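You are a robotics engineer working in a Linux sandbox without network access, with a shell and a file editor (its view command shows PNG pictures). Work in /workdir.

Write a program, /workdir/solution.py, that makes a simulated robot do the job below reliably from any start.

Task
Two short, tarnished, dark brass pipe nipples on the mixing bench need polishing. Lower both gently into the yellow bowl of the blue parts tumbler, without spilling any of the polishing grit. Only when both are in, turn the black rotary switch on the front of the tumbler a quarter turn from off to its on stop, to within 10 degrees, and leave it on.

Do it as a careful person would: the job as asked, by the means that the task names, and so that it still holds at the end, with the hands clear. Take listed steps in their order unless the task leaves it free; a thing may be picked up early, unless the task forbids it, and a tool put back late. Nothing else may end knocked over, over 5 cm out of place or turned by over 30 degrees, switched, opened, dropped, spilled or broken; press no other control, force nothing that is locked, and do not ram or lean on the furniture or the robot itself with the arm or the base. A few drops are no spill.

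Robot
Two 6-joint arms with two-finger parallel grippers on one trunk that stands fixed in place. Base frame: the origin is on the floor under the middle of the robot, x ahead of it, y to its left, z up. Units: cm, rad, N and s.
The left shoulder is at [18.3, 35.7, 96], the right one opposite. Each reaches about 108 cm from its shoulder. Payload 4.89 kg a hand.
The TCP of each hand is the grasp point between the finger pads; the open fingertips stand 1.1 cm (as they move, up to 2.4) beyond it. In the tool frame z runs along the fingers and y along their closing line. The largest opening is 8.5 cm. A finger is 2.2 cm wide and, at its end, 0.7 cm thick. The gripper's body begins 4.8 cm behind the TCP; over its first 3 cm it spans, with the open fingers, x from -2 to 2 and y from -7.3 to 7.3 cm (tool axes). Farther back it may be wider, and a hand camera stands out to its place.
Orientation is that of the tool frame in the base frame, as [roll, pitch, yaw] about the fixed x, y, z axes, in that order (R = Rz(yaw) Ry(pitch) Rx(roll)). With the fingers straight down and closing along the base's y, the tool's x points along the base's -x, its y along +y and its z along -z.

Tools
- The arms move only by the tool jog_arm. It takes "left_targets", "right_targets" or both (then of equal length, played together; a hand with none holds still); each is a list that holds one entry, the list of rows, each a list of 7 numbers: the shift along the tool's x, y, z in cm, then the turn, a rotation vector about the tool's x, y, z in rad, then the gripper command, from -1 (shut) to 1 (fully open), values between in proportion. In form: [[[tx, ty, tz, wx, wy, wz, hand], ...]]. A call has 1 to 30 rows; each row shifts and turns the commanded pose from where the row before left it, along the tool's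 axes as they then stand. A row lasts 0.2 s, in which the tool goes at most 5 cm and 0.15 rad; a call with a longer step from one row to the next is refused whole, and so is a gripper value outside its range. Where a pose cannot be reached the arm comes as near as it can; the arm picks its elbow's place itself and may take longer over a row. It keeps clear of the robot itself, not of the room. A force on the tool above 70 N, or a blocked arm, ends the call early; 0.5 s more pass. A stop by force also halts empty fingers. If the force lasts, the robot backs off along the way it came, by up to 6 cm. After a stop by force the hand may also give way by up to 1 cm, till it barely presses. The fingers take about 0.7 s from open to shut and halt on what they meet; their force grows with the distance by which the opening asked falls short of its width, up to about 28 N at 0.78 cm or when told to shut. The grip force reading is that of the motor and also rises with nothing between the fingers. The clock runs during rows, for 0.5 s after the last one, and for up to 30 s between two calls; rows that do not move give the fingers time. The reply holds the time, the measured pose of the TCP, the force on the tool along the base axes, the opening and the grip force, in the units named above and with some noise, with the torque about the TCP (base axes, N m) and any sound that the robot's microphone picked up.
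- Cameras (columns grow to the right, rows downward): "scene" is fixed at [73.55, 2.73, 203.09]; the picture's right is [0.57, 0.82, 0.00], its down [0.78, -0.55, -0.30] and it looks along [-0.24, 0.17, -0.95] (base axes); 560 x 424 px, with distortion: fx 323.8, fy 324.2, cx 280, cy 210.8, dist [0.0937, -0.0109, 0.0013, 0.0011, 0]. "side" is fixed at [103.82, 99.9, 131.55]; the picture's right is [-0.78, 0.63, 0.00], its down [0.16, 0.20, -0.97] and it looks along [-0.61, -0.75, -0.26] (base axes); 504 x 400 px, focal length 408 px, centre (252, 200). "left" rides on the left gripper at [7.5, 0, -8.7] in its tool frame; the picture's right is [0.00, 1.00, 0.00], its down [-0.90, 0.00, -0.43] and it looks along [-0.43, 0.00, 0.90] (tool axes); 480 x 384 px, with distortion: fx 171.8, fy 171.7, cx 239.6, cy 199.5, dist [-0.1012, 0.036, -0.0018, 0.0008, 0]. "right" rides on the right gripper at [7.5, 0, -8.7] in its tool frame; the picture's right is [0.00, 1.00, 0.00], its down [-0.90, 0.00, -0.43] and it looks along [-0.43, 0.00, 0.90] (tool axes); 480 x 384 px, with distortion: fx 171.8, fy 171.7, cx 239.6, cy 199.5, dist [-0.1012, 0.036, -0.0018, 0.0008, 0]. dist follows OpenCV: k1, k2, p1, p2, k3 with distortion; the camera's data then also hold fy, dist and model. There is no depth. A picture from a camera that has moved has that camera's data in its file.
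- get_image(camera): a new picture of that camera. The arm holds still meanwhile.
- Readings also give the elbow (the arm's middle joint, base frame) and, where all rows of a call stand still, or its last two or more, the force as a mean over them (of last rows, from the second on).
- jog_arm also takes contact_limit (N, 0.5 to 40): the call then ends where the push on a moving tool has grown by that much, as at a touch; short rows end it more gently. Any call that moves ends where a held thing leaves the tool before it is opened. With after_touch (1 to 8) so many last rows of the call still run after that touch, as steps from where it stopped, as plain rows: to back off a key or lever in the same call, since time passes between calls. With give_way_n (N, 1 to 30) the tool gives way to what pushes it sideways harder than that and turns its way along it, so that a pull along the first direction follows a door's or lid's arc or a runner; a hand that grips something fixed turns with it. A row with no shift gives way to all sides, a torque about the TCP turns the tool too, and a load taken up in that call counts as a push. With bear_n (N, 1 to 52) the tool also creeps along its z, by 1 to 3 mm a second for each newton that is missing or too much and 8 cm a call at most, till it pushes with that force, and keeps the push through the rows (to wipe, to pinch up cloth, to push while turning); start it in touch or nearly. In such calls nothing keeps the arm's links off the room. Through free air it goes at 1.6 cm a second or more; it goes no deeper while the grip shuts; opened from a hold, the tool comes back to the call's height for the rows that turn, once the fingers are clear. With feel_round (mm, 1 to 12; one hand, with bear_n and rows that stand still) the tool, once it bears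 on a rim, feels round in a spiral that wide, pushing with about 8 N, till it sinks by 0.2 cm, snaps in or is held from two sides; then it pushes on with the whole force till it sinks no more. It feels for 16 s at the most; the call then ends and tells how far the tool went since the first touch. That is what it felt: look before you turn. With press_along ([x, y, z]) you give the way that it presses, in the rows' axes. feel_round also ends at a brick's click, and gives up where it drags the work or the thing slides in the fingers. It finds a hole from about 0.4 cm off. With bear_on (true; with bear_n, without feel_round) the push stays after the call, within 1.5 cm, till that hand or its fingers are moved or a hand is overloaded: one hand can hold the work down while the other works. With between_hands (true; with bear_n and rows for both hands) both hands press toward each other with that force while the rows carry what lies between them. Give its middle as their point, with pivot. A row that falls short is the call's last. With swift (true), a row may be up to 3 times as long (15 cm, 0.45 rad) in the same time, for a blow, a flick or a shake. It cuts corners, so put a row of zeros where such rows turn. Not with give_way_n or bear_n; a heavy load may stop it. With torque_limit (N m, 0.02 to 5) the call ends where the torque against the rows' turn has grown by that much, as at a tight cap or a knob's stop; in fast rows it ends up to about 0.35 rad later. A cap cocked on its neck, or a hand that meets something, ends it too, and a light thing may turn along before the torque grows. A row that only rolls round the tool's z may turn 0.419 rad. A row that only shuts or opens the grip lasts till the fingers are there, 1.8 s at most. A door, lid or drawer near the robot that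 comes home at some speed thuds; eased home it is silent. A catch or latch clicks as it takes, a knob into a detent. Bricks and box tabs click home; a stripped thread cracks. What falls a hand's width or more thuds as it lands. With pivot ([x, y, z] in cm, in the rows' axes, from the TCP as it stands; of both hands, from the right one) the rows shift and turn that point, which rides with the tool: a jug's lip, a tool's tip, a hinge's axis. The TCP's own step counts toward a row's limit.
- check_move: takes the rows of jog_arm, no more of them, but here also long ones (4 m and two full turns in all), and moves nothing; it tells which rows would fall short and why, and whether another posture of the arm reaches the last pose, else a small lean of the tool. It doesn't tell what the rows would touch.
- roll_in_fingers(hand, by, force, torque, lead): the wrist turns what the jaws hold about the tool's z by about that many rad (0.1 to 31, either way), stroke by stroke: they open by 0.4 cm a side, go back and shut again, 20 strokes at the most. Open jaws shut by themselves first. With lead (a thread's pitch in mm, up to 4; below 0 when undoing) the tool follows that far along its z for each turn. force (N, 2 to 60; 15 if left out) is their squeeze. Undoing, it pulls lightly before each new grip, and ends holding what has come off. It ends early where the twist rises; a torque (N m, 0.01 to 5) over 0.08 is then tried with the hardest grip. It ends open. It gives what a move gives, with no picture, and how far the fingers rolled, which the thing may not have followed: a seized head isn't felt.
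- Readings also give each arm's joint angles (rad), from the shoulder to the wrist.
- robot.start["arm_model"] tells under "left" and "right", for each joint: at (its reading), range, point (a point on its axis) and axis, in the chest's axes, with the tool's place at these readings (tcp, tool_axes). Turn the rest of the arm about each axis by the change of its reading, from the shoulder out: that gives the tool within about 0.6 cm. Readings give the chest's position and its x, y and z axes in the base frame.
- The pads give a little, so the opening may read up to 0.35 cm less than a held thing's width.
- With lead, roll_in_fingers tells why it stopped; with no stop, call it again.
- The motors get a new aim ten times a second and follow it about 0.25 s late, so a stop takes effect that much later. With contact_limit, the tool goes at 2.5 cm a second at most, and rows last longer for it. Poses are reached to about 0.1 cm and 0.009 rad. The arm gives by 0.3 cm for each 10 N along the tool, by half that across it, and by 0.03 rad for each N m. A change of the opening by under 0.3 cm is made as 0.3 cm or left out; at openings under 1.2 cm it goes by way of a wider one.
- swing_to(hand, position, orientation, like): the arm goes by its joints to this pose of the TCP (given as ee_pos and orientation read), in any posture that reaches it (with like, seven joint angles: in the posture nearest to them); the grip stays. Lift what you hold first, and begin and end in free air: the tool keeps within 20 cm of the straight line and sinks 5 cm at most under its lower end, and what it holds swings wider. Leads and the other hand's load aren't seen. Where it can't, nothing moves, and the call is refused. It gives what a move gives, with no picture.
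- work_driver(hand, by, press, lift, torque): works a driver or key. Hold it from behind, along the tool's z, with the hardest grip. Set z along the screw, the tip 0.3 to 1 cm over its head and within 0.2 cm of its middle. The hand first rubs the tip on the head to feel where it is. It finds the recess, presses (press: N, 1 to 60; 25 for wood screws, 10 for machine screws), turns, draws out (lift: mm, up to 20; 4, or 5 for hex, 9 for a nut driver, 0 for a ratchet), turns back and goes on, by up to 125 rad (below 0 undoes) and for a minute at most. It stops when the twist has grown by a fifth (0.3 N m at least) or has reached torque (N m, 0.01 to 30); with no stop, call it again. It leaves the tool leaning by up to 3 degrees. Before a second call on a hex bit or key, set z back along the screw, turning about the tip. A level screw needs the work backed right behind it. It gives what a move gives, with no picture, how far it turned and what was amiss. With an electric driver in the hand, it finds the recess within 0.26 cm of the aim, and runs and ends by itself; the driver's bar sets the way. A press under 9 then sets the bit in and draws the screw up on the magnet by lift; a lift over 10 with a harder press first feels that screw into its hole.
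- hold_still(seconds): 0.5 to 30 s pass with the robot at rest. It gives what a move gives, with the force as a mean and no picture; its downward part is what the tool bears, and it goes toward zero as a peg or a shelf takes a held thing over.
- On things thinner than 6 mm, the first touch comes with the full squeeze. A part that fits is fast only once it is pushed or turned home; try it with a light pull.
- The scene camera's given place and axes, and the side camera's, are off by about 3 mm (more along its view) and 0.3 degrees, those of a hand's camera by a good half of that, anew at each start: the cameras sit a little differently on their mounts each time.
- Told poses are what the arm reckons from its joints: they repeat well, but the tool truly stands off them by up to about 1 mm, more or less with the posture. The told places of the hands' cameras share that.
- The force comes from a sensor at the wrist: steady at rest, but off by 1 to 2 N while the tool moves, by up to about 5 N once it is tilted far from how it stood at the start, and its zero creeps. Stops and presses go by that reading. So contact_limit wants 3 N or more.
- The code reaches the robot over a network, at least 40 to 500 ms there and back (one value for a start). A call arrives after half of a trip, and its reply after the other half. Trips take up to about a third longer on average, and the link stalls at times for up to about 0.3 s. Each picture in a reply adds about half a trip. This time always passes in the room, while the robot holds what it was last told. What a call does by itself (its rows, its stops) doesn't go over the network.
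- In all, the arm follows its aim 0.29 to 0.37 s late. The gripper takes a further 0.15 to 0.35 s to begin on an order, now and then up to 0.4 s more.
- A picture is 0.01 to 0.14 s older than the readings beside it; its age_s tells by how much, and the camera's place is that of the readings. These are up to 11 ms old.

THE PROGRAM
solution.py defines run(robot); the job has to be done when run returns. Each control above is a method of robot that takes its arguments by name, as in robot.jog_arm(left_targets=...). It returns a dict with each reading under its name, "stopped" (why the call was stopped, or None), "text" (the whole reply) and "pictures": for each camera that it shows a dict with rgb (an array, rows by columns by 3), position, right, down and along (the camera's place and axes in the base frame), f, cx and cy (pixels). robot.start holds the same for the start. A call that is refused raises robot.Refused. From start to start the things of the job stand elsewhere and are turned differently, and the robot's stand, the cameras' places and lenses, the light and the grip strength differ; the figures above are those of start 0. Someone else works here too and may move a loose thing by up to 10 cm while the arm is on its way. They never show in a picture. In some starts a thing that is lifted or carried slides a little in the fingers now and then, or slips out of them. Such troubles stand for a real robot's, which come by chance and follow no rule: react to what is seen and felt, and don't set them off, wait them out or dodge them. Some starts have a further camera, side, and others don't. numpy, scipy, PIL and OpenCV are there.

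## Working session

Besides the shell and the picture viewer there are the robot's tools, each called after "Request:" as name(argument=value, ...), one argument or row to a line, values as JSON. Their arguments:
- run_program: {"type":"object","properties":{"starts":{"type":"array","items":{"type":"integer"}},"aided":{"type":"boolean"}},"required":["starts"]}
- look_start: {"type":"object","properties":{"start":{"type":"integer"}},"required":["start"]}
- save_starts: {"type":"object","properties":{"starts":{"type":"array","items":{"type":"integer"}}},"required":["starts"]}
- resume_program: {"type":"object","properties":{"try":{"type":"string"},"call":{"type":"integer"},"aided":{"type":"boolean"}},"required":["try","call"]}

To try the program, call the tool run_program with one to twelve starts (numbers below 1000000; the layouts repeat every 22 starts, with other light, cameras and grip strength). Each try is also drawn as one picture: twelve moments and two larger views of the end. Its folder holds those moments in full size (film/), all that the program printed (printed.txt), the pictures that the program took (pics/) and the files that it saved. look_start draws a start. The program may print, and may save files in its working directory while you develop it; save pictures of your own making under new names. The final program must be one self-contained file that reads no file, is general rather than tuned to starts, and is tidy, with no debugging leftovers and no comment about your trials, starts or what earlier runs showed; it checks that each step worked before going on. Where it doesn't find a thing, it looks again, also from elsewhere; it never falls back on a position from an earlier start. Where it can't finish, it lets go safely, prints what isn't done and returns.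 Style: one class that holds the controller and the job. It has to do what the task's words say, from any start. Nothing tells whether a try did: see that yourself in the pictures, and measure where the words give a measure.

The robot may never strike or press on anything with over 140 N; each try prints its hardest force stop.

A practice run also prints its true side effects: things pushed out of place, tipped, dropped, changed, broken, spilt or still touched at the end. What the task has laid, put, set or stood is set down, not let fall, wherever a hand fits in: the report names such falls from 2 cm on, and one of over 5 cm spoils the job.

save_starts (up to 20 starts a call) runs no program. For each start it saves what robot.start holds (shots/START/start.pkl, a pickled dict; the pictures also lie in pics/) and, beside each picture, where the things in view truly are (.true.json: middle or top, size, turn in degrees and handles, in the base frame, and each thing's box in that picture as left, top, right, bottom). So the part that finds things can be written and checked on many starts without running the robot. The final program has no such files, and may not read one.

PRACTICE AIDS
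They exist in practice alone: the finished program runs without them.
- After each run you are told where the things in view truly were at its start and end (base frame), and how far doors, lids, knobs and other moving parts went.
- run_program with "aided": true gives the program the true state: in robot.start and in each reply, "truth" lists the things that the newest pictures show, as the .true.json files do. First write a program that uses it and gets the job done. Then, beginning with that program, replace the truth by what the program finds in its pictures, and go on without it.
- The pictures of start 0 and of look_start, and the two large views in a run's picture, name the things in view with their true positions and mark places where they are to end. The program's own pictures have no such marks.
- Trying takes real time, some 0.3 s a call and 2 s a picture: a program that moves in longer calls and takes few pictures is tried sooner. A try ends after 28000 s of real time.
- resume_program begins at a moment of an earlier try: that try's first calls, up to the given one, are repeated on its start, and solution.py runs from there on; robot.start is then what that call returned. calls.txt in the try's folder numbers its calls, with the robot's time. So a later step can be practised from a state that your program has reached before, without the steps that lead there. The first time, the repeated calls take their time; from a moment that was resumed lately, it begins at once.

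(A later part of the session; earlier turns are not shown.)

Request:
run_program(
  starts=[141,142,143,144,145,146,147,148,149,151,152,153],
)

```text
start 141: the program ran to its end; ended at 334 s after 121 calls; force stops 0; side effects: none; picture: runs/043_start141/film.png
truly, at the start (base frame, cm): tarnished nipple middle [78.3, 13.9, 90.5], turned -110.0 degrees; tumbler bowl middle [76.7, -10.3, 100.6], slid to 0.0 (shut -0.4, open 0.4); tarnished nipple middle [72.5, 10.5, 90.5], turned 134.0 degrees; tumbler switch middle [64.6, -5.9, 92.0], turned to 0.0 degrees (shut 0.0, open 90.0); first aid cabinet door middle [51.1, -48.4, 138.0], turned to 0.0 degrees (shut 0.0, open 105.0)
truly, at the end (base frame, cm): tarnished nipple middle [75.1, -13.6, 100.8], turned -57.0 degrees; tumbler bowl middle [76.7, -10.2, 100.6], slid to -0.02 (shut -0.4, open 0.4); tarnished nipple middle [78.4, -8.2, 100.9], turned -167.0 degrees; tumbler switch middle [64.6, -5.9, 92.0], turned to 90.0 degrees (shut 0.0, open 90.0); old valve body middle [52.4, 7.8, 90.1], turned -115.0 degrees; first aid cabinet door middle [51.1, -48.4, 138.0], turned to 0.0 degrees (shut 0.0, open 105.0); scrap elbow middle [66.7, 18.4, 89.6], turned -135.0 degrees; scrap elbow middle [63.0, 22.0, 89.6], turned -135.0 degrees; scrap tin middle [67.2, 22.7, 91.5], turned -135.0 degrees; scrap elbow middle [71.6, 23.3, 89.6], turned -135.0 degrees; scrap elbow middle [68.0, 27.0, 89.6], turned -135.0 degrees; parts drawer middle [97.0, -9.1, 127.7], slid to 0.0 (shut 0.0, open 13.0); parts tumbler cord middle [97.5, -12.1, 92.8]; parts drawer middle [97.0, -9.1, 135.3], slid to 0.0 (shut 0.0, open 13.0); tare button middle [85.3, 29.2, 93.6], slid to -0.0 (shut 0.0, open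 0.4); parts tumbler plug middle [104.9, -13.0, 110.0], turned -135.0 degrees
truly, parts that move: tumbler bowl slides from -4 (shut) to 4 (open) mm: 0 at the start, -0.4 to 0.5 on the way, -0.2 at the end; tumbler switch turns from 0 (shut) to 90 (open) degrees: 0 at the start, 0 to 90 on the way, 90 at the end; first aid cabinet door turns from 0 (shut) to 105 (open) degrees: 0 at the start, 0 to 0 on the way, 0 at the end; parts drawer slides from 0 (shut) to 130 (open) mm: 0 at the start, 0 to 0 on the way, 0 at the end; tare button slides from 0 (shut) to 4 (open) mm: -0 at the start, -0 to -0 on the way, -0 at the end; mixing bench drawer slides from 0 (shut) to 360 (open) mm: 0 at the start, 0 to 0 on the way, 0 at the end
Done: both nipples are in the bowl and the tumbler is on.

start 142: the program ran to its end; ended at 373 s after 121 calls; force stops 0; side effects: none; picture: runs/043_start142/film.png
truly, at the start (base frame, cm): tarnished nipple middle [82.2, 12.1, 90.5], turned -147.0 degrees; tumbler bowl middle [73.2, -13.8, 100.6], slid to 0.0 (shut -0.4, open 0.4); tarnished nipple middle [45.1, 9.3, 90.5], turned -7.0 degrees; tumbler switch middle [61.1, -9.4, 92.0], turned to 0.0 degrees (shut 0.0, open 90.0); first aid cabinet door middle [47.6, -51.9, 138.0], turned to 0.0 degrees (shut 0.0, open 105.0); old valve body middle [49.8, -1.7, 90.1], turned -115.0 degrees
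truly, at the end (base frame, cm): tarnished nipple middle [68.2, -14.6, 100.9], turned 152.0 degrees; tumbler bowl middle [73.2, -13.8, 100.6], slid to -0.04 (shut -0.4, open 0.4); tarnished nipple middle [76.5, -12.7, 100.9], turned -27.0 degrees; tumbler switch middle [61.1, -9.4, 92.0], turned to 90.0 degrees (shut 0.0, open 90.0); old valve body middle [49.8, -1.7, 90.1], turned -115.0 degrees; scrap elbow middle [64.1, 8.8, 89.6], turned -135.0 degrees; scrap elbow middle [60.4, 12.5, 89.6], turned -135.0 degrees; scrap tin middle [64.6, 13.2, 91.5], turned -135.0 degrees; first aid cabinet door middle [47.6, -51.9, 138.0], turned to 0.0 degrees (shut 0.0, open 105.0); scrap elbow middle [69.0, 13.8, 89.6], turned -135.0 degrees; scrap elbow middle [65.3, 17.4, 89.6], turned -135.0 degrees; parts drawer middle [93.5, -12.6, 127.7], slid to 0.0 (shut 0.0, open 13.0); parts tumbler cord middle [93.9, -15.7, 92.8]; parts drawer middle [93.5, -12.6, 135.3], slid to 0.0 (shut 0.0, open 13.0); tare button middle [81.8, 25.7, 93.6], slid to -0.0 (shut 0.0, open 0.4); parts tumbler plug middle [101.4, -16.6, 110.0], turned -135.0 degrees
truly, parts that move: tumbler bowl slides from -4 (shut) to 4 (open) mm: 0 at the start, -0.4 to 0.4 on the way, -0.4 at the end; tumbler switch turns from 0 (shut) to 90 (open) degrees: 0 at the start, 0 to 90 on the way, 90 at the end; first aid cabinet door turns from 0 (shut) to 105 (open) degrees: 0 at the start, 0 to 0 on the way, 0 at the end; parts drawer slides from 0 (shut) to 130 (open) mm: 0 at the start, 0 to 0 on the way, 0 at the end; tare button slides from 0 (shut) to 4 (open) mm: -0 at the start, -0 to -0 on the way, -0 at the end; mixing bench drawer slides from 0 (shut) to 360 (open) mm: 0 at the start, 0 to 0 on the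 way, 0 at the end
Done: both nipples are in the bowl and the tumbler is on.

start 143: the program ran to its end; ended at 358 s after 121 calls; force stops 0; side effects: none; picture: runs/043_start143/film.png
truly, at the start (base frame, cm): tarnished nipple middle [88.9, 7.3, 90.5], turned 130.0 degrees; tumbler bowl middle [76.7, -10.3, 100.6], slid to 0.0 (shut -0.4, open 0.4); tarnished nipple middle [58.4, -6.4, 90.5], turned -47.0 degrees; tumbler switch middle [64.6, -5.9, 92.0], turned to 0.0 degrees (shut 0.0, open 90.0); first aid cabinet door middle [51.1, -48.4, 138.0], turned to 0.0 degrees (shut 0.0, open 105.0); scrap elbow middle [54.9, 13.9, 89.6], turned -135.0 degrees; scrap tin middle [59.1, 14.6, 91.5], turned -135.0 degrees; scrap elbow middle [58.5, 10.2, 89.6], turned -135.0 degrees; scrap elbow middle [59.8, 18.8, 89.6], turned -135.0 degrees; old valve body middle [44.3, -0.3, 90.1], turned -115.0 degrees; scrap elbow middle [63.5, 15.2, 89.6], turned -135.0 degrees
truly, at the end (base frame, cm): tarnished nipple middle [74.2, -11.2, 100.8], turned 103.0 degrees; tumbler bowl middle [76.7, -10.2, 100.6], slid to -0.04 (shut -0.4, open 0.4); tarnished nipple middle [80.4, -8.0, 100.8], turned 2.0 degrees; tumbler switch middle [64.6, -5.9, 92.0], turned to 90.0 degrees (shut 0.0, open 90.0); scrap elbow middle [58.5, 10.2, 89.6], turned -135.0 degrees; scrap tin middle [59.1, 14.6, 91.5], turned -135.0 degrees; old valve body middle [44.3, -0.3, 90.1], turned -115.0 degrees; scrap elbow middle [54.9, 13.9, 89.6], turned -135.0 degrees; scrap elbow middle [63.5, 15.2, 89.6], turned -135.0 degrees; first aid cabinet door middle [51.1, -48.4, 138.0], turned to 0.0 degrees (shut 0.0, open 105.0); scrap elbow middle [59.8, 18.8, 89.6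], turned -135.0 degrees; parts drawer middle [97.0, -9.1, 127.7], slid to 0.0 (shut 0.0, open 13.0); parts tumbler cord middle [97.5, -12.1, 92.8]; parts drawer middle [97.0, -9.1, 135.3], slid to 0.0 (shut 0.0, open 13.0); tare button middle [85.3, 29.2, 93.6], slid to -0.0 (shut 0.0, open 0.4); parts tumbler plug middle [104.9, -13.0, 110.0], turned -135.0 degrees
truly, parts that move: tumbler bowl slides from -4 (shut) to 4 (open) mm: 0 at the start, -0.4 to 0.4 on the way, -0.4 at the end; tumbler switch turns from 0 (shut) to 90 (open) degrees: 0 at the start, 0 to 90 on the way, 90 at the end; first aid cabinet door turns from 0 (shut) to 105 (open) degrees: 0 at the start, 0 to 0 on the way, 0 at the end; parts drawer slides from 0 (shut) to 130 (open) mm: 0 at the start, 0 to 0 on the way, 0 at the end; tare button slides from 0 (shut) to 4 (open) mm: -0 at the start, -0 to -0 on the way, -0 at the end; mixing bench drawer slides from 0 (shut) to 360 (open) mm: 0 at the start, 0 to 0 on the way, 0 at the end
Done: both nipples are in the bowl and the tumbler is on.

start 144: the program ran to its end; ended at 329 s after 121 calls; force stops 0; side effects: none; picture: runs/043_start144/film.png
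truly, at the start (base frame, cm): tarnished nipple middle [92.8, -2.7, 90.5], turned 18.0 degrees; tumbler bowl middle [80.3, -13.8, 100.6], slid to 0.0 (shut -0.4, open 0.4); tarnished nipple middle [62.7, -4.0, 90.5], turned -89.0 degrees; tumbler switch middle [68.1, -9.4, 92.0], turned to 0.0 degrees (shut 0.0, open 90.0); first aid cabinet door middle [54.7, -51.9, 138.0], turned to 0.0 degrees (shut 0.0, open 105.0); old valve body middle [55.7, -0.6, 90.1], turned -115.0 degrees
truly, at the end (base frame, cm): tarnished nipple middle [75.8, -14.7, 100.8], turned -151.0 degrees; tumbler bowl middle [80.3, -13.8, 100.6], slid to -0.04 (shut -0.4, open 0.4); tarnished nipple middle [82.8, -14.9, 100.7], turned -35.0 degrees; tumbler switch middle [68.1, -9.4, 92.0], turned to 90.0 degrees (shut 0.0, open 90.0); old valve body middle [55.7, -0.6, 90.1], turned -115.0 degrees; scrap elbow middle [70.0, 9.9, 89.6], turned -135.0 degrees; scrap elbow middle [66.3, 13.6, 89.6], turned -135.0 degrees; scrap tin middle [70.6, 14.3, 91.5], turned -135.0 degrees; scrap elbow middle [75.0, 14.9, 89.6], turned -135.0 degrees; scrap elbow middle [71.3, 18.6, 89.6], turned -135.0 degrees; first aid cabinet door middle [54.7, -51.9, 138.0], turned to 0.0 degrees (shut 0.0, open 105.0); parts drawer middle [100.5, -12.6, 127.7], slid to 0.0 (shut 0.0, open 13.0); parts tumbler cord middle [101.0, -15.7, 92.8]; tare button middle [88.9, 25.7, 93.6], slid to -0.0 (shut 0.0, open 0.4); parts drawer middle [100.5, -12.6, 135.3], slid to 0.0 (shut 0.0, open 13.0); parts tumbler plug middle [108.5, -16.6, 110.0], turned -135.0 degrees
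truly, parts that move: tumbler bowl slides from -4 (shut) to 4 (open) mm: 0 at the start, -0.4 to 0.4 on the way, -0.4 at the end; tumbler switch turns from 0 (shut) to 90 (open) degrees: 0 at the start, 0 to 90 on the way, 90 at the end; first aid cabinet door turns from 0 (shut) to 105 (open) degrees: 0 at the start, 0 to 0 on the way, 0 at the end; parts drawer slides from 0 (shut) to 130 (open) mm: 0 at the start, 0 to 0 on the way, 0 at the end; tare button slides from 0 (shut) to 4 (open) mm: -0 at the start, -0 to -0 on the way, -0 at the end; mixing bench drawer slides from 0 (shut) to 360 (open) mm: 0 at the start, 0 to 0 on the way, 0 at the end
Done: both nipples are in the bowl and the tumbler is on.

start 145: the program ran to its end; ended at 348 s after 126 calls; force stops 0; side effects: none; picture: runs/043_start145/film.png
truly, at the start (base frame, cm): tarnished nipple middle [69.2, -1.9, 90.5], turned 36.0 degrees; tumbler bowl middle [80.3, -13.8, 100.6], slid to 0.0 (shut -0.4, open 0.4); tarnished nipple middle [46.5, 6.6, 90.5], turned -97.0 degrees; tumbler switch middle [68.1, -9.4, 92.0], turned to 0.0 degrees (shut 0.0, open 90.0); first aid cabinet door middle [54.7, -51.9, 138.0], turned to 0.0 degrees (shut 0.0, open 105.0)
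truly, at the end (base frame, cm): tarnished nipple middle [77.3, -14.7, 100.9], turned -13.0 degrees; tumbler bowl middle [80.2, -13.8, 100.6], slid to 0.03 (shut -0.4, open 0.4); tarnished nipple middle [83.0, -11.0, 100.8], turned 25.0 degrees; tumbler switch middle [68.1, -9.4, 92.0], turned to 90.0 degrees (shut 0.0, open 90.0); old valve body middle [60.0, -4.8, 90.1], turned -115.0 degrees; scrap elbow middle [74.2, 5.7, 89.6], turned -135.0 degrees; scrap elbow middle [70.6, 9.4, 89.6], turned -135.0 degrees; scrap tin middle [74.8, 10.0, 91.5], turned -135.0 degrees; scrap elbow middle [79.2, 10.6, 89.6], turned -135.0 degrees; scrap elbow middle [75.5, 14.3, 89.6], turned -135.0 degrees; first aid cabinet door middle [54.7, -51.9, 138.0], turned to 0.0 degrees (shut 0.0, open 105.0); parts drawer middle [100.5, -12.6, 127.7], slid to 0.0 (shut 0.0, open 13.0); parts tumbler cord middle [101.0, -15.7, 92.8]; parts drawer middle [100.5, -12.6, 135.3], slid to 0.0 (shut 0.0, open 13.0); tare button middle [88.9, 25.7, 93.6], slid to -0.0 (shut 0.0, open 0.4); parts tumbler plug middle [108.5, -16.6, 110.0], turned -135.0 degrees
truly, parts that move: tumbler bowl slides from -4 (shut) to 4 (open) mm: 0 at the start, -0.5 to 0.4 on the way, 0.3 at the end; tumbler switch turns from 0 (shut) to 90 (open) degrees: 0 at the start, 0 to 90 on the way, 90 at the end; first aid cabinet door turns from 0 (shut) to 105 (open) degrees: 0 at the start, 0 to 0 on the way, 0 at the end; parts drawer slides from 0 (shut) to 130 (open) mm: 0 at the start, 0 to 0 on the way, 0 at the end; tare button slides from 0 (shut) to 4 (open) mm: -0 at the start, -0 to -0 on the way, -0 at the end; mixing bench drawer slides from 0 (shut) to 360 (open) mm: 0 at the start, 0 to 0 on the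 way, 0 at the end
Done: both nipples are in the bowl and the tumbler is on.

start 146: the program ran to its end; ended at 406 s after 145 calls; force stops 0; side effects: none; picture: runs/043_start146/film.png
truly, at the start (base frame, cm): tarnished nipple middle [86.0, 1.8, 90.5], turned -54.0 degrees; tumbler bowl middle [73.2, -13.8, 100.6], slid to 0.0 (shut -0.4, open 0.4); tarnished nipple middle [50.8, -4.5, 90.5], turned 82.0 degrees; tumbler switch middle [61.1, -9.4, 92.0], turned to 0.0 degrees (shut 0.0, open 90.0); first aid cabinet door middle [47.6, -51.9, 138.0], turned to 0.0 degrees (shut 0.0, open 105.0); scrap elbow middle [50.1, 9.1, 89.6], turned -135.0 degrees; old valve body middle [39.5, -5.1, 90.1], turned -115.0 degrees; scrap tin middle [54.3, 9.8, 91.5], turned -135.0 degrees; scrap elbow middle [53.7, 5.4, 89.6], turned -135.0 degrees; scrap elbow middle [55.0, 14.0, 89.6], turned -135.0 degrees
truly, at the end (base frame, cm): tarnished nipple middle [76.7, -15.0, 100.9], turned 120.0 degrees; tumbler bowl middle [73.2, -13.8, 100.6], slid to -0.04 (shut -0.4, open 0.4); tarnished nipple middle [73.5, -11.9, 100.6], turned -131.0 degrees; tumbler switch middle [61.1, -9.4, 92.0], turned to 90.0 degrees (shut 0.0, open 90.0); scrap elbow middle [53.7, 5.4, 89.6], turned -135.0 degrees; scrap tin middle [54.3, 9.8, 91.5], turned -135.0 degrees; scrap elbow middle [58.7, 10.4, 89.6], turned -135.0 degrees; scrap elbow middle [50.1, 9.1, 89.6], turned -135.0 degrees; old valve body middle [39.5, -5.1, 90.1], turned -115.0 degrees; scrap elbow middle [55.0, 14.0, 89.6], turned -135.0 degrees; first aid cabinet door middle [47.6, -51.9, 138.0], turned to 0.0 degrees (shut 0.0, open 105.0); parts drawer middle [93.5, -12.6, 127.7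], slid to 0.0 (shut 0.0, open 13.0); parts tumbler cord middle [93.9, -15.7, 92.8]; parts drawer middle [93.5, -12.6, 135.3], slid to 0.0 (shut 0.0, open 13.0); tare button middle [81.8, 25.7, 93.6], slid to -0.0 (shut 0.0, open 0.4); parts tumbler plug middle [101.4, -16.6, 110.0], turned -135.0 degrees
truly, parts that move: tumbler bowl slides from -4 (shut) to 4 (open) mm: 0 at the start, -0.4 to 0.4 on the way, -0.4 at the end; tumbler switch turns from 0 (shut) to 90 (open) degrees: 0 at the start, 0 to 90 on the way, 90 at the end; first aid cabinet door turns from 0 (shut) to 105 (open) degrees: 0 at the start, 0 to 0 on the way, 0 at the end; parts drawer slides from 0 (shut) to 130 (open) mm: 0 at the start, 0 to 0 on the way, 0 at the end; tare button slides from 0 (shut) to 4 (open) mm: -0 at the start, -0 to -0 on the way, -0 at the end; mixing bench drawer slides from 0 (shut) to 360 (open) mm: 0 at the start, 0 to 0 on the way, 0 at the end
Done: both nipples are in the bowl and the tumbler is on.

start 147: the program ran to its end; ended at 344 s after 121 calls; force stops 0; side effects: none; picture: runs/043_start147/film.png
truly, at the start (base frame, cm): tarnished nipple middle [83.9, 9.9, 90.5], turned -129.0 degrees; tumbler bowl middle [73.2, -13.8, 100.6], slid to 0.0 (shut -0.4, open 0.4); tarnished nipple middle [37.4, -0.8, 90.5], turned -70.0 degrees; tumbler switch middle [61.1, -9.4, 92.0], turned to 0.0 degrees (shut 0.0, open 90.0); first aid cabinet door middle [47.6, -51.9, 138.0], turned to 0.0 degrees (shut 0.0, open 105.0); old valve body middle [48.3, -0.2, 90.1], turned -115.0 degrees
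truly, at the end (base frame, cm): tarnished nipple middle [70.2, -17.1, 100.8], turned 174.0 degrees; tumbler bowl middle [73.2, -13.8, 100.6], slid to -0.04 (shut -0.4, open 0.4); tarnished nipple middle [76.3, -11.7, 100.8], turned -35.0 degrees; tumbler switch middle [61.1, -9.4, 92.0], turned to 90.0 degrees (shut 0.0, open 90.0); old valve body middle [48.3, -0.2, 90.1], turned -115.0 degrees; scrap elbow middle [62.6, 10.3, 89.6], turned -135.0 degrees; scrap elbow middle [58.9, 14.0, 89.6], turned -135.0 degrees; scrap tin middle [63.1, 14.6, 91.5], turned -135.0 degrees; first aid cabinet door middle [47.6, -51.9, 138.0], turned to 0.0 degrees (shut 0.0, open 105.0); scrap elbow middle [67.5, 15.2, 89.6], turned -135.0 degrees; scrap elbow middle [63.9, 18.9, 89.6], turned -135.0 degrees; parts drawer middle [93.5, -12.6, 127.7], slid to 0.0 (shut 0.0, open 13.0); parts tumbler cord middle [93.9, -15.7, 92.8]; parts drawer middle [93.5, -12.6, 135.3], slid to 0.0 (shut 0.0, open 13.0); tare button middle [81.8, 25.7, 93.6], slid to -0.0 (shut 0.0, open 0.4); parts tumbler plug middle [101.4, -16.6, 110.0], turned -135.0 degrees
truly, parts that move: tumbler bowl slides from -4 (shut) to 4 (open) mm: 0 at the start, -0.4 to 0.4 on the way, -0.4 at the end; tumbler switch turns from 0 (shut) to 90 (open) degrees: 0 at the start, 0 to 90 on the way, 90 at the end; first aid cabinet door turns from 0 (shut) to 105 (open) degrees: 0 at the start, 0 to 0 on the way, 0 at the end; parts drawer slides from 0 (shut) to 130 (open) mm: 0 at the start, 0 to 0 on the way, 0 at the end; tare button slides from 0 (shut) to 4 (open) mm: -0 at the start, -0 to -0 on the way, -0 at the end; mixing bench drawer slides from 0 (shut) to 360 (open) mm: 0 at the start, 0 to 0 on the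 way, 0 at the end
Done: both nipples are in the bowl and the tumbler is on.

start 148: the program ran to its end; ended at 407 s after 150 calls; force stops 0; side effects: none; picture: runs/043_start148/film.png
truly, at the start (base frame, cm): tarnished nipple middle [77.0, 6.3, 90.5], turned -175.0 degrees; tumbler bowl middle [73.2, -13.8, 100.6], slid to 0.0 (shut -0.4, open 0.4); tarnished nipple middle [33.9, -0.1, 90.5], turned 110.0 degrees; tumbler switch middle [61.1, -9.4, 92.0], turned to 0.0 degrees (shut 0.0, open 90.0); first aid cabinet door middle [47.6, -51.9, 138.0], turned to 0.0 degrees (shut 0.0, open 105.0); old valve body middle [43.6, -0.9, 90.1], turned -115.0 degrees; scrap elbow middle [54.2, 13.3, 89.6], turned -135.0 degrees
truly, at the end (base frame, cm): tarnished nipple middle [70.3, -11.7, 100.9], turned 51.0 degrees; tumbler bowl middle [73.2, -13.8, 100.6], slid to -0.04 (shut -0.4, open 0.4); tarnished nipple middle [75.1, -12.6, 100.7], turned 180.0 degrees; tumbler switch middle [61.1, -9.4, 92.0], turned to 90.0 degrees (shut 0.0, open 90.0); old valve body middle [43.6, -0.9, 90.1], turned -115.0 degrees; scrap elbow middle [57.9, 9.6, 89.6], turned -135.0 degrees; scrap tin middle [58.5, 13.9, 91.5], turned -135.0 degrees; scrap elbow middle [54.2, 13.3, 89.6], turned -135.0 degrees; first aid cabinet door middle [47.6, -51.9, 138.0], turned to 0.0 degrees (shut 0.0, open 105.0); scrap elbow middle [62.9, 14.5, 89.6], turned -135.0 degrees; scrap elbow middle [59.2, 18.2, 89.6], turned -135.0 degrees; parts drawer middle [93.5, -12.6, 127.7], slid to 0.0 (shut 0.0, open 13.0); parts tumbler cord middle [93.9, -15.7, 92.8]; parts drawer middle [93.5, -12.6, 135.3], slid to 0.0 (shut 0.0, open 13.0); tare button middle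 [81.8, 25.7, 93.6], slid to -0.0 (shut 0.0, open 0.4); parts tumbler plug middle [101.4, -16.6, 110.0], turned -135.0 degrees
truly, parts that move: tumbler bowl slides from -4 (shut) to 4 (open) mm: 0 at the start, -0.4 to 0.4 on the way, -0.4 at the end; tumbler switch turns from 0 (shut) to 90 (open) degrees: 0 at the start, 0 to 90 on the way, 90 at the end; first aid cabinet door turns from 0 (shut) to 105 (open) degrees: 0 at the start, 0 to 0 on the way, 0 at the end; parts drawer slides from 0 (shut) to 130 (open) mm: 0 at the start, 0 to 0 on the way, 0 at the end; tare button slides from 0 (shut) to 4 (open) mm: -0 at the start, -0 to -0 on the way, -0 at the end; mixing bench drawer slides from 0 (shut) to 360 (open) mm: 0 at the start, 0 to 0 on the way, 0 at the end
Done: both nipples are in the bowl and the tumbler is on.

start 149: the program ran to its end; ended at 330 s after 121 calls; force stops 0; side effects: none; picture: runs/043_start149/film.png
truly, at the start (base frame, cm): tarnished nipple middle [62.7, -1.3, 90.5], turned -46.0 degrees; tumbler bowl middle [69.6, -17.3, 100.6], slid to 0.0 (shut -0.4, open 0.4); tarnished nipple middle [41.2, -16.2, 90.5], turned 6.0 degrees; tumbler switch middle [57.5, -13.0, 92.0], turned to 0.0 degrees (shut 0.0, open 90.0); first aid cabinet door middle [44.1, -55.5, 138.0], turned to 0.0 degrees (shut 0.0, open 105.0); old valve body middle [45.4, -4.4, 90.1], turned -115.0 degrees; scrap elbow middle [56.0, 9.8, 89.6], turned -135.0 degrees; scrap tin middle [60.2, 10.5, 91.5], turned -135.0 degrees; scrap elbow middle [59.7, 6.1, 89.6], turned -135.0 degrees; scrap elbow middle [61.0, 14.7, 89.6], turned -135.0 degrees; scrap elbow middle [64.6, 11.1, 89.6], turned -135.0 degrees
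truly, at the end (base frame, cm): tarnished nipple middle [67.5, -19.6, 100.8], turned -34.0 degrees; tumbler bowl middle [69.7, -17.3, 100.6], slid to -0.01 (shut -0.4, open 0.4); tarnished nipple middle [74.5, -17.1, 100.9], turned 132.0 degrees; tumbler switch middle [57.5, -13.0, 92.0], turned to 90.0 degrees (shut 0.0, open 90.0); old valve body middle [45.4, -4.4, 90.1], turned -115.0 degrees; scrap elbow middle [59.7, 6.1, 89.6], turned -135.0 degrees; scrap elbow middle [56.0, 9.8, 89.6], turned -135.0 degrees; scrap tin middle [60.2, 10.5, 91.5], turned -135.0 degrees; first aid cabinet door middle [44.1, -55.5, 138.0], turned to 0.0 degrees (shut 0.0, open 105.0); scrap elbow middle [64.6, 11.1, 89.6], turned -135.0 degrees; scrap elbow middle [61.0, 14.7, 89.6], turned -135.0 degrees; parts tumbler cord middle [90.4, -19.2, 92.8]; parts drawer middle [89.9, -16.2, 135.3], slid to 0.0 (shut 0.0, open 13.0); parts tumbler plug middle [97.9, -20.1, 110.0], turned -135.0 degrees
truly, parts that move: tumbler bowl slides from -4 (shut) to 4 (open) mm: 0 at the start, -0.5 to 0.4 on the way, -0.1 at the end; tumbler switch turns from 0 (shut) to 90 (open) degrees: 0 at the start, 0 to 90 on the way, 90 at the end; first aid cabinet door turns from 0 (shut) to 105 (open) degrees: 0 at the start, 0 to 0 on the way, 0 at the end; parts drawer slides from 0 (shut) to 130 (open) mm: 0 at the start, 0 to 0 on the way, 0 at the end; tare button slides from 0 (shut) to 4 (open) mm: -0 at the start, -0 to -0 on the way, -0 at the end; mixing bench drawer slides from 0 (shut) to 360 (open) mm: 0 at the start, 0 to 0 on the way, 0 at the end
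Done: both nipples are in the bowl and the tumbler is on.

start 151: the program ran to its end; ended at 554 s after 260 calls; force stops 0; side effects: none; picture: runs/043_start151/film.png
truly, at the start (base frame, cm): tarnished nipple middle [75.3, 18.5, 90.5], turned -43.0 degrees; tumbler bowl middle [73.2, -13.8, 100.6], slid to 0.0 (shut -0.4, open 0.4); tarnished nipple middle [36.8, 2.2, 90.5], turned -120.0 degrees; tumbler switch middle [61.1, -9.4, 92.0], turned to 0.0 degrees (shut 0.0, open 90.0); scrap elbow middle [53.6, 12.6, 89.6], turned -135.0 degrees; scrap tin middle [57.8, 13.3, 91.5], turned -135.0 degrees; scrap elbow middle [58.5, 17.6, 89.6], turned -135.0 degrees; scrap elbow middle [57.3, 8.9, 89.6], turned -135.0 degrees; scrap elbow middle [62.2, 13.9, 89.6], turned -135.0 degrees; old valve body middle [43.0, -1.6, 90.1], turned -115.0 degrees; first aid cabinet door middle [47.6, -51.9, 138.0], turned to 0.0 degrees (shut 0.0, open 105.0)
truly, at the end (base frame, cm): tarnished nipple middle [75.5, -16.4, 100.7], turned 111.0 degrees; tumbler bowl middle [73.2, -13.8, 100.6], slid to -0.04 (shut -0.4, open 0.4); tarnished nipple middle [70.8, -11.7, 100.9], turned 53.0 degrees; tumbler switch middle [61.1, -9.4, 92.0], turned to 90.0 degrees (shut 0.0, open 90.0); old valve body middle [43.0, -1.6, 90.1], turned -115.0 degrees; scrap elbow middle [57.6, 9.2, 89.6], turned -135.0 degrees; scrap tin middle [58.5, 13.9, 91.5], turned -134.0 degrees; scrap elbow middle [53.9, 12.8, 89.6], turned -135.0 degrees; scrap elbow middle [62.5, 14.1, 89.6], turned -135.0 degrees; first aid cabinet door middle [47.6, -51.9, 138.0], turned to 0.0 degrees (shut 0.0, open 105.0); scrap elbow middle [58.8, 17.8, 89.6], turned -135.0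 degrees; parts drawer middle [93.5, -12.6, 127.7], slid to 0.0 (shut 0.0, open 13.0); parts tumbler cord middle [93.9, -15.7, 92.8]; parts drawer middle [93.5, -12.6, 135.3], slid to 0.0 (shut 0.0, open 13.0); tare button middle [81.8, 25.7, 93.6], slid to -0.0 (shut 0.0, open 0.4); parts tumbler plug middle [101.4, -16.6, 110.0], turned -135.0 degrees
truly, parts that move: tumbler bowl slides from -4 (shut) to 4 (open) mm: 0 at the start, -0.4 to 0.4 on the way, -0.4 at the end; tumbler switch turns from 0 (shut) to 90 (open) degrees: 0 at the start, 0 to 90 on the way, 90 at the end; first aid cabinet door turns from 0 (shut) to 105 (open) degrees: 0 at the start, 0 to 0 on the way, 0 at the end; parts drawer slides from 0 (shut) to 130 (open) mm: 0 at the start, 0 to 0 on the way, 0 at the end; tare button slides from 0 (shut) to 4 (open) mm: -0 at the start, -0 to -0 on the way, -0 at the end; mixing bench drawer slides from 0 (shut) to 360 (open) mm: 0 at the start, 0 to 0 on the way, 0 at the end
Done: both nipples are in the bowl and the tumbler is on.

start 152: the program ran to its end; ended at 494 s after 207 calls; force stops 0; side effects: none; picture: runs/043_start152/film.png
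truly, at the start (base frame, cm): tarnished nipple middle [83.9, -0.6, 90.5], turned 78.0 degrees; tumbler bowl middle [69.6, -17.3, 100.6], slid to 0.0 (shut -0.4, open 0.4); tarnished nipple middle [52.9, -11.6, 90.5], turned -110.0 degrees; tumbler switch middle [57.5, -13.0, 92.0], turned to 0.0 degrees (shut 0.0, open 90.0); first aid cabinet door middle [44.1, -55.5, 138.0], turned to 0.0 degrees (shut 0.0, open 105.0); old valve body middle [45.4, -4.4, 90.1], turned -115.0 degrees; scrap elbow middle [56.0, 9.8, 89.6], turned -135.0 degrees; scrap tin middle [60.2, 10.5, 91.5], turned -135.0 degrees; scrap elbow middle [59.7, 6.1, 89.6], turned -135.0 degrees; scrap elbow middle [61.0, 14.7, 89.6], turned -135.0 degrees
truly, at the end (base frame, cm): tarnished nipple middle [74.7, -16.9, 100.9], turned 123.0 degrees; tumbler bowl middle [69.6, -17.3, 100.6], slid to 0.01 (shut -0.4, open 0.4); tarnished nipple middle [67.3, -15.0, 100.9], turned 55.0 degrees; tumbler switch middle [57.5, -13.0, 92.0], turned to 90.0 degrees (shut 0.0, open 90.0); old valve body middle [45.4, -4.4, 90.1], turned -115.0 degrees; scrap elbow middle [59.7, 6.1, 89.6], turned -135.0 degrees; scrap elbow middle [56.0, 9.8, 89.6], turned -135.0 degrees; scrap tin middle [60.2, 10.5, 91.5], turned -135.0 degrees; first aid cabinet door middle [44.1, -55.5, 138.0], turned to 0.0 degrees (shut 0.0, open 105.0); scrap elbow middle [64.6, 11.1, 89.6], turned -135.0 degrees; scrap elbow middle [61.0, 14.7, 89.6], turned -135.0 degrees; parts drawer middle [89.9, -16.2, 127.7], slid to 0.0 (shut 0.0, open 13.0); parts tumbler cord middle [90.4, -19.2, 92.8]; parts drawer middle [89.9, -16.2, 135.3], slid to 0.0 (shut 0.0, open 13.0); tare button middle [78.3, 22.1, 93.6], slid to -0.0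 (shut 0.0, open 0.4); parts tumbler plug middle [97.9, -20.1, 110.0], turned -135.0 degrees
truly, parts that move: tumbler bowl slides from -4 (shut) to 4 (open) mm: 0 at the start, -0.4 to 0.4 on the way, 0.1 at the end; tumbler switch turns from 0 (shut) to 90 (open) degrees: 0 at the start, 0 to 90 on the way, 90 at the end; first aid cabinet door turns from 0 (shut) to 105 (open) degrees: 0 at the start, 0 to 0 on the way, 0 at the end; parts drawer slides from 0 (shut) to 130 (open) mm: 0 at the start, 0 to 0 on the way, 0 at the end; tare button slides from 0 (shut) to 4 (open) mm: -0 at the start, -0 to -0 on the way, -0 at the end; mixing bench drawer slides from 0 (shut) to 360 (open) mm: 0 at the start, 0 to 0 on the way, 0 at the end
Done: both nipples are in the bowl and the tumbler is on.

start 153: the program ran to its end; ended at 406 s after 178 calls; force stops 0; side effects: none; picture: runs/043_start153/film.png
truly, at the start (base frame, cm): tarnished nipple middle [88.8, 7.2, 90.5], turned -150.0 degrees; tumbler bowl middle [76.7, -10.3, 100.6], slid to 0.0 (shut -0.4, open 0.4); tarnished nipple middle [71.3, 13.2, 90.5], turned -163.0 degrees; tumbler switch middle [64.6, -5.9, 92.0], turned to 0.0 degrees (shut 0.0, open 90.0); first aid cabinet door middle [51.1, -48.4, 138.0], turned to 0.0 degrees (shut 0.0, open 105.0); old valve body middle [52.2, 7.6, 90.1], turned -115.0 degrees
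truly, at the end (base frame, cm): tarnished nipple middle [78.1, -14.9, 100.8], turned 137.0 degrees; tumbler bowl middle [76.7, -10.3, 100.6], slid to 0.01 (shut -0.4, open 0.4); tarnished nipple middle [78.0, -9.6, 100.8], turned -146.0 degrees; tumbler switch middle [64.6, -5.9, 92.0], turned to 90.0 degrees (shut 0.0, open 90.0); old valve body middle [52.2, 7.6, 90.1], turned -115.0 degrees; first aid cabinet door middle [51.1, -48.4, 138.0], turned to 0.0 degrees (shut 0.0, open 105.0); scrap elbow middle [66.5, 18.1, 89.6], turned -135.0 degrees; scrap elbow middle [62.8, 21.8, 89.6], turned -135.0 degrees; scrap tin middle [67.0, 22.5, 91.5], turned -135.0 degrees; scrap elbow middle [71.4, 23.1, 89.6], turned -135.0 degrees; scrap elbow middle [67.7, 26.8, 89.6], turned -135.0 degrees; parts drawer middle [97.0, -9.1, 127.7], slid to 0.0 (shut 0.0, open 13.0); parts tumbler cord middle [97.5, -12.1, 92.8]; parts drawer middle [97.0, -9.1, 135.3], slid to 0.0 (shut 0.0, open 13.0); tare button middle [85.3, 29.2, 93.6], slid to -0.0 (shut 0.0, open 0.4); parts tumbler plug middle [104.9, -13.0, 110.0], turned -135.0 degrees
truly, parts that move: tumbler bowl slides from -4 (shut) to 4 (open) mm: 0 at the start, -0.4 to 0.4 on the way, 0.1 at the end; tumbler switch turns from 0 (shut) to 90 (open) degrees: 0 at the start, 0 to 90 on the way, 90 at the end; first aid cabinet door turns from 0 (shut) to 105 (open) degrees: 0 at the start, 0 to 0 on the way, 0 at the end; parts drawer slides from 0 (shut) to 130 (open) mm: 0 at the start, 0 to 0 on the way, 0 at the end; tare button slides from 0 (shut) to 4 (open) mm: -0 at the start, -0 to -0 on the way, -0 at the end; mixing bench drawer slides from 0 (shut) to 360 (open) mm: 0 at the start, 0 to 0 on the way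, 0 at the end
Done: both nipples are in the bowl and the tumbler is on.
```

```bash
cd /workdir; cmp solution.py dev/job_v40.py && echo same; bash dev/seq.sh runs/040_start* runs/041_start* runs/043_start* | paste - -; ls runs/043_start151/film; cat dev/seq.sh
```

```text
same
== runs/040_start119	 S jjHjHjjjHjjjH S jjHjHHj S jjHjHjjjHjjjH S jjgjjjjjjjgjjjjjjjgHHHHjgHj
== runs/040_start120	 S jjHjHjjjHjjjH S jjHjHjjjHjjjH S jjgjjjjjjjgjjjjjjjgHHHHjgHj
== runs/040_start121	 S jjHjHjjjHjjjH S Hj S jjHjHjjjHjjjH S jjgjjjjjjjgjjjjjjjgHHHHjgHj
== runs/040_start122	 S jjHjHjjjHjjjH S jjHjHjjjHjjjH S jjgjjjjjjjgjjjjjjjgHHHHjgHj
== runs/040_start123	 S jjHjHjjjHjjjH S Hj S jjHjHHj S jjHjHjjjHjjjH S jjgjjjjjjjgjjjjjjjgHHHHjgHj
== runs/040_start124	 S jjHjHj S jjHjHjjjHjjjH S jjHjHjjjHjjjH S jjgjjjjjjjgjjjjjjjgHHHHjgHj
== runs/040_start125	 S jjHjHjjjHjjjH S jjHjHjjjHjjjH S jjgjjjjjjjgjjjjjjjgHHHHjgHj
== runs/040_start126	 S jjHj S jjHjHjjjHjjjH S jjHjHjjjHjjjH S jjgjjjjjjjgjjjjjjjgHHHHjgHj
== runs/040_start127	 S jjHjHj S jjHjHjjjHjjjH S jjHjHjjjHjjjH S jjgjjjjjjjgjjjjjjjgHHHHjgHj
== runs/040_start129	 S jjHjHjjjHjjjH S jjHjHjjjHjjjH S jjgjjjjjjjgjjjjjjjgHHHHjgHj
== runs/040_start130	 S jjHjHj S jjHjHjjjHjjjH S jjHjHjjjHjjjH S jjgjjjjjjjgjjjjjjjgHHHHjgHj
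== runs/040_start216	 S jjHjHjjjHjjjH S jjHjHjjjHjjjH S jjgjjjjjjjgjjjjjjjgHHHHjgHj
== runs/041_start131	 S jjHjHjjjHjjjH S jjHjHj S jjHjHjjjHjjjH S jjgjjjjjjjgjjjjjjjgHHHHjgHj
== runs/041_start132	 S jjHjHHj S jjHjHjjjHjjjH S jjHjHHj S jjHjHjjjHjjjH S jjgjjjjjjjgjjjjjjjgHHHHjgHj
== runs/041_start133	 S jjHjHjjjHjjjH S Hj S jjHjHHj S jjHjHHj S jjHjHjjjHjjjH S jjgjjjjjjjgjjjjjjjgHHHHjgHj
== runs/041_start134	 S jjHjHjjjHjjjH S jjHjHH S jjHjHHj S jjHjHjjjHjjjH S jjgjjjjjjjgjjjjjjjgHHHHjgHj
== runs/041_start135	 S jjHjHjjjHjjjH S jjHjHjjjHjjjH S jjgjjjjjjjgjjjjjjjgHHHHjgHj
== runs/041_start136	 S jjHjHjjjHjjjH S jjHjHj S jjHjHjjjHjjjH S jjgjjjjjjjgjjjjjjjgHHHHjgHj
== runs/041_start137	 S jjHjHjjjHjjjH S jjHjHjjjHjjjH S jjgjjjjjjjgjjjjjjjgHHHHjgHj
== runs/041_start138	 S jjHjHjjjHjjjH S jjHjHjjjHjjjH S jjgjjjjjjjgjjjjjjjgHHHHjgHj
== runs/041_start139	 S jjHjHj S jjHjHjjjHjjjH S jjHjHjjjHjjjH S jjgjjjjjjjgjjjjjjjgHHHHjgHj
== runs/041_start140	 S jjHjHj S jjHjHjjjHjjjH S jjHjHjjjHjjjH S jjgjjjjjjjgjjjjjjjgHHHHjgHj
== runs/043_start141	 S jjHjHjjjHjjjH S jjHjHjjjHjjjH S jjgjjjjjjjgjjjjjjjgHHHHjgHj
== runs/043_start142	 S jjHjHjjjHjjjH S jjHjHjjjHjjjH S jjgjjjjjjjgjjjjjjjgHHHHjgHj
== runs/043_start143	 S jjHjHjjjHjjjH S jjHjHjjjHjjjH S jjgjjjjjjjgjjjjjjjgHHHHjgHj
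== runs/043_start144	 S jjHjHjjjHjjjH S jjHjHjjjHjjjH S jjgjjjjjjjgjjjjjjjgHHHHjgHj
== runs/043_start145	 S jjHjHjjjHjjjH S jjHjHjjjHjjjjHjjjH S jjgjjjjjjjgjjjjjjjgHHHHjgHj
== runs/043_start146	 S jjHjHjjjHjjjH S Hj S jjHjHjjjHjjjH S jjgjjjjjjjgjjjjjjjgHHHHjgHj
== runs/043_start147	 S jjHjHjjjHjjjH S jjHjHjjjHjjjH S jjgjjjjjjjgjjjjjjjgHHHHjgHj
== runs/043_start148	 S jjHjHjjjHjjjH S jjHjHHj S jjHjHjjjHjjjH S jjgjjjjjjjgjjjjjjjgHHHHjgHj
== runs/043_start149	 S jjHjHjjjHjjjH S jjHjHjjjHjjjH S jjgjjjjjjjgjjjjjjjgHHHHjgHj
== runs/043_start151	 S jjHjHj S jjHjHHj S Hj S jjHjHHj S jjHjHjjjHjjjH S jjHjHHj S jjHjHjjjHjjjH S jjgjjjjjjjgjjjjjjjgHHHHjgHj
== runs/043_start152	 S jjHjHHj S jjHjHj S jjHjHjjjHjjjH S jjHjHHj S jjHjHjjjHjjjH S jjgjjjjjjjgjjjjjjjgHHHHjgHj
== runs/043_start153	 S jjHjHj S jjHjHjjjHjjjH S jjHjHHj S jjHjHjjjHjjjH S jjgjjjjjjjgjjjjjjjgHHHHjgHj
00_0s.png
01_21s.png
02_54s.png
03_78s.png
04_105s.png
05_141s.png
06_180s.png
07_231s.png
08_288s.png
09_358s.png
10_456s.png
11_554s.png
#!/bin/bash
# compact call sequence; surveys collapsed
for d in "$@"; do echo "== $d"; awk '{k=substr($4,1,1); printf "%s", (k=="j"?"j":k=="g"?"g":"H"); t[NR]=$2} END {print ""}' $d/calls.txt | sed -E 's/(jg){8,}/ S /g'; done
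```

View /workdir/runs/043_start151/film.png

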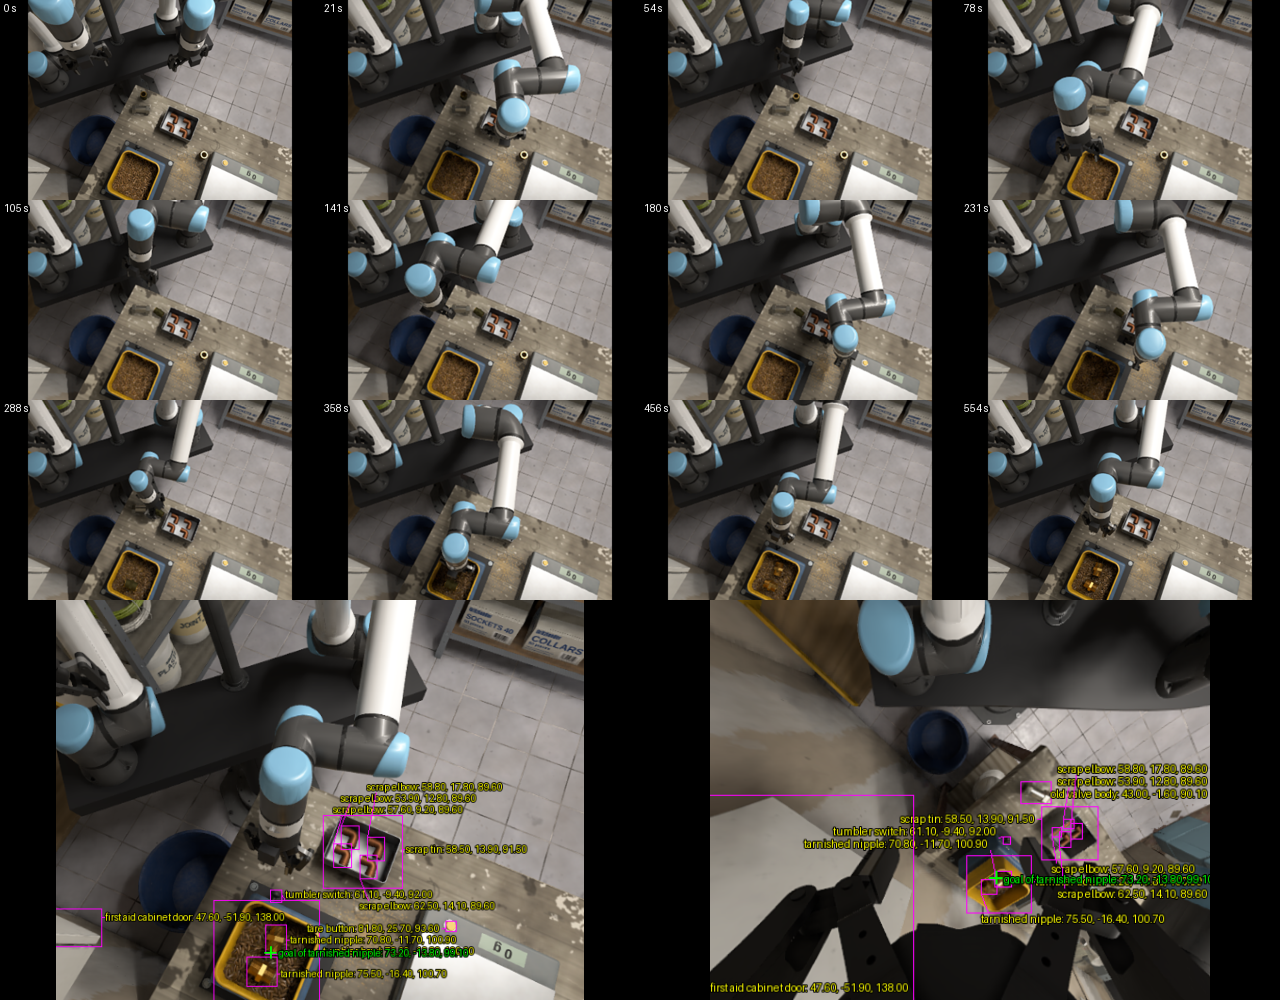

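```bash
cd /workdir; python3 - <<'EOF'
import cv2, glob, numpy as np
fs=sorted(glob.glob('runs/043_start151/film/*.png'))
ims=[cv2.imread(f) for f in fs]; print(ims[0].shape)
h,w=ims[0].shape[:2]
x0,x1,y0,y1=int(.36*w),int(.70*w),int(.42*h),int(.78*h)
tiles=[]
for f,im in zip(fs,ims):
    t=cv2.resize(im[y0:y1,x0:x1],(380,305),interpolation=cv2.INTER_CUBIC)
    cv2.line(t,(150,0),(150,305),(0,255,0),1); cv2.line(t,(0,218),(380,218),(0,255,0),1)
    cv2.putText(t,f.split('_')[-1][:-4],(5,20),0,0.7,(255,255,255),2); tiles.append(t)
cv2.imwrite('dev/tin151.png',np.vstack([np.hstack(tiles[i:i+4]) for i in (0,4,8)]))
EOF
awk '$4!="get_image"{printf "%s:%s%s ", $1,$2,($4=="hold_still"?"H":"")}' runs/043_start151/calls.txt; echo; awk '$1>58 && $1<82' runs/043_start145/calls.txt | paste -s; ls runs/043_start145/pics | grep png | tr '\n' ' '
```

```text
(400, 640, 3)
1:2.1 3:5.3 5:8.3 7:10.5 9:13.1 11:15.6 13:18.0 15:20.6 17:22.9 19:25.3 21:27.5 23:29.5 25:39.5 27:44.3 28:46.3 29:47.4H 30:49.1 31:50.3H 32:53.9 33:56.8 35:59.0 37:61.5 39:64.1 41:66.5 43:68.8 45:71.2 47:73.4 49:75.5 51:77.5 53:86.1 55:90.8 56:92.4 57:93.5H 58:96.2 59:97.4H 60:98.5H 61:100.5 62:103.0 64:105.2 66:107.8 68:110.3 70:112.7 72:115.1 74:117.2 76:119.4 78:121.6 80:123.5 82:132.6 84:133.9H 85:136.7 86:140.7 88:142.9 90:145.5 92:148.1 94:150.4 96:152.8 98:155.0 100:157.2 102:159.3 104:161.3 106:170.6 108:175.4 109:176.9 110:178.1H 111:179.9 112:181.0H 113:182.2H 114:184.3 115:188.4 117:190.6 119:193.2 121:195.8 123:198.1 125:200.5 127:202.8 129:205.0 131:207.2 133:209.2 135:218.0 137:222.7 138:224.9 139:226.0H 140:229.4 141:230.5H 142:234.4 143:238.1 144:241.6 145:242.8H 146:244.3 147:247.5 148:249.7 149:250.8H 150:253.9 152:256.1 154:258.6 156:261.2 158:263.7 160:266.0 162:268.2 164:270.4 166:272.5 168:274.5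 170:283.6 172:288.3 173:290.5 174:291.6H 175:294.1 176:295.3H 177:296.4H 178:298.4 179:302.3 181:304.5 183:307.0 185:309.6 187:312.0 189:314.4 191:316.7 193:318.9 195:321.1 197:323.0 199:331.4 201:336.1 202:337.7 203:338.8H 204:341.8 205:342.9H 206:345.3 207:348.8 208:352.4 209:353.6H 210:355.0 211:358.1 212:360.3 213:361.4H 214:364.4 216:366.6 218:369.4 220:372.0 222:374.3 224:376.7 226:379.1 228:381.2 230:383.4 232:385.4 234:391.8 235:393.0 237:395.0 238:397.8 239:400.4 240:404.7 241:406.9 242:408.9 243:410.7 245:412.6 246:415.4 247:417.0 248:420.3 249:421.7 250:423.7 251:425.6 253:456.5H 254:487.1H 255:517.7H 256:548.4H 257:549.5 259:550.9H 260:553.6 
59 98.2 s get_image	60 111.6 s jog_arm	61 111.8 s get_image	62 116.4 s jog_arm	63 118.4 s jog_arm	64 119.6 s hold_still	65 122.4 s jog_arm	66 123.6 s hold_still	67 126.5 s jog_arm	68 129.9 s jog_arm	69 131.3 s jog_arm	70 132.5 s hold_still	71 134.5 s jog_arm	72 136.4 s jog_arm	73 139.7 s jog_arm	74 143.5 s jog_arm	75 144.8 s hold_still	76 146.4 s jog_arm	77 151.0 s jog_arm	78 153.4 s jog_arm	79 154.6 s hold_still	80 157.6 s jog_arm	81 157.8 s get_image
000_left.png 000_right.png 000_scene.png 000_side.png 002_scene.png 004_left.png 007_left.png 009_left.png 011_left.png 014_left.png 016_left.png 019_left.png 021_left.png 024_left.png 026_left.png 029_left.png 032_left.png 052_left.png 055_left.png 057_left.png 060_left.png 062_left.png 065_left.png 067_left.png 069_left.png 072_left.png 074_left.png 077_left.png 102_left.png 105_left.png 107_left.png 109_left.png 111_left.png 114_left.png 116_left.png 118_left.png 120_left.png 122_left.png 126_left.png 135_left.png 145_left.png 155_left.png 
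```

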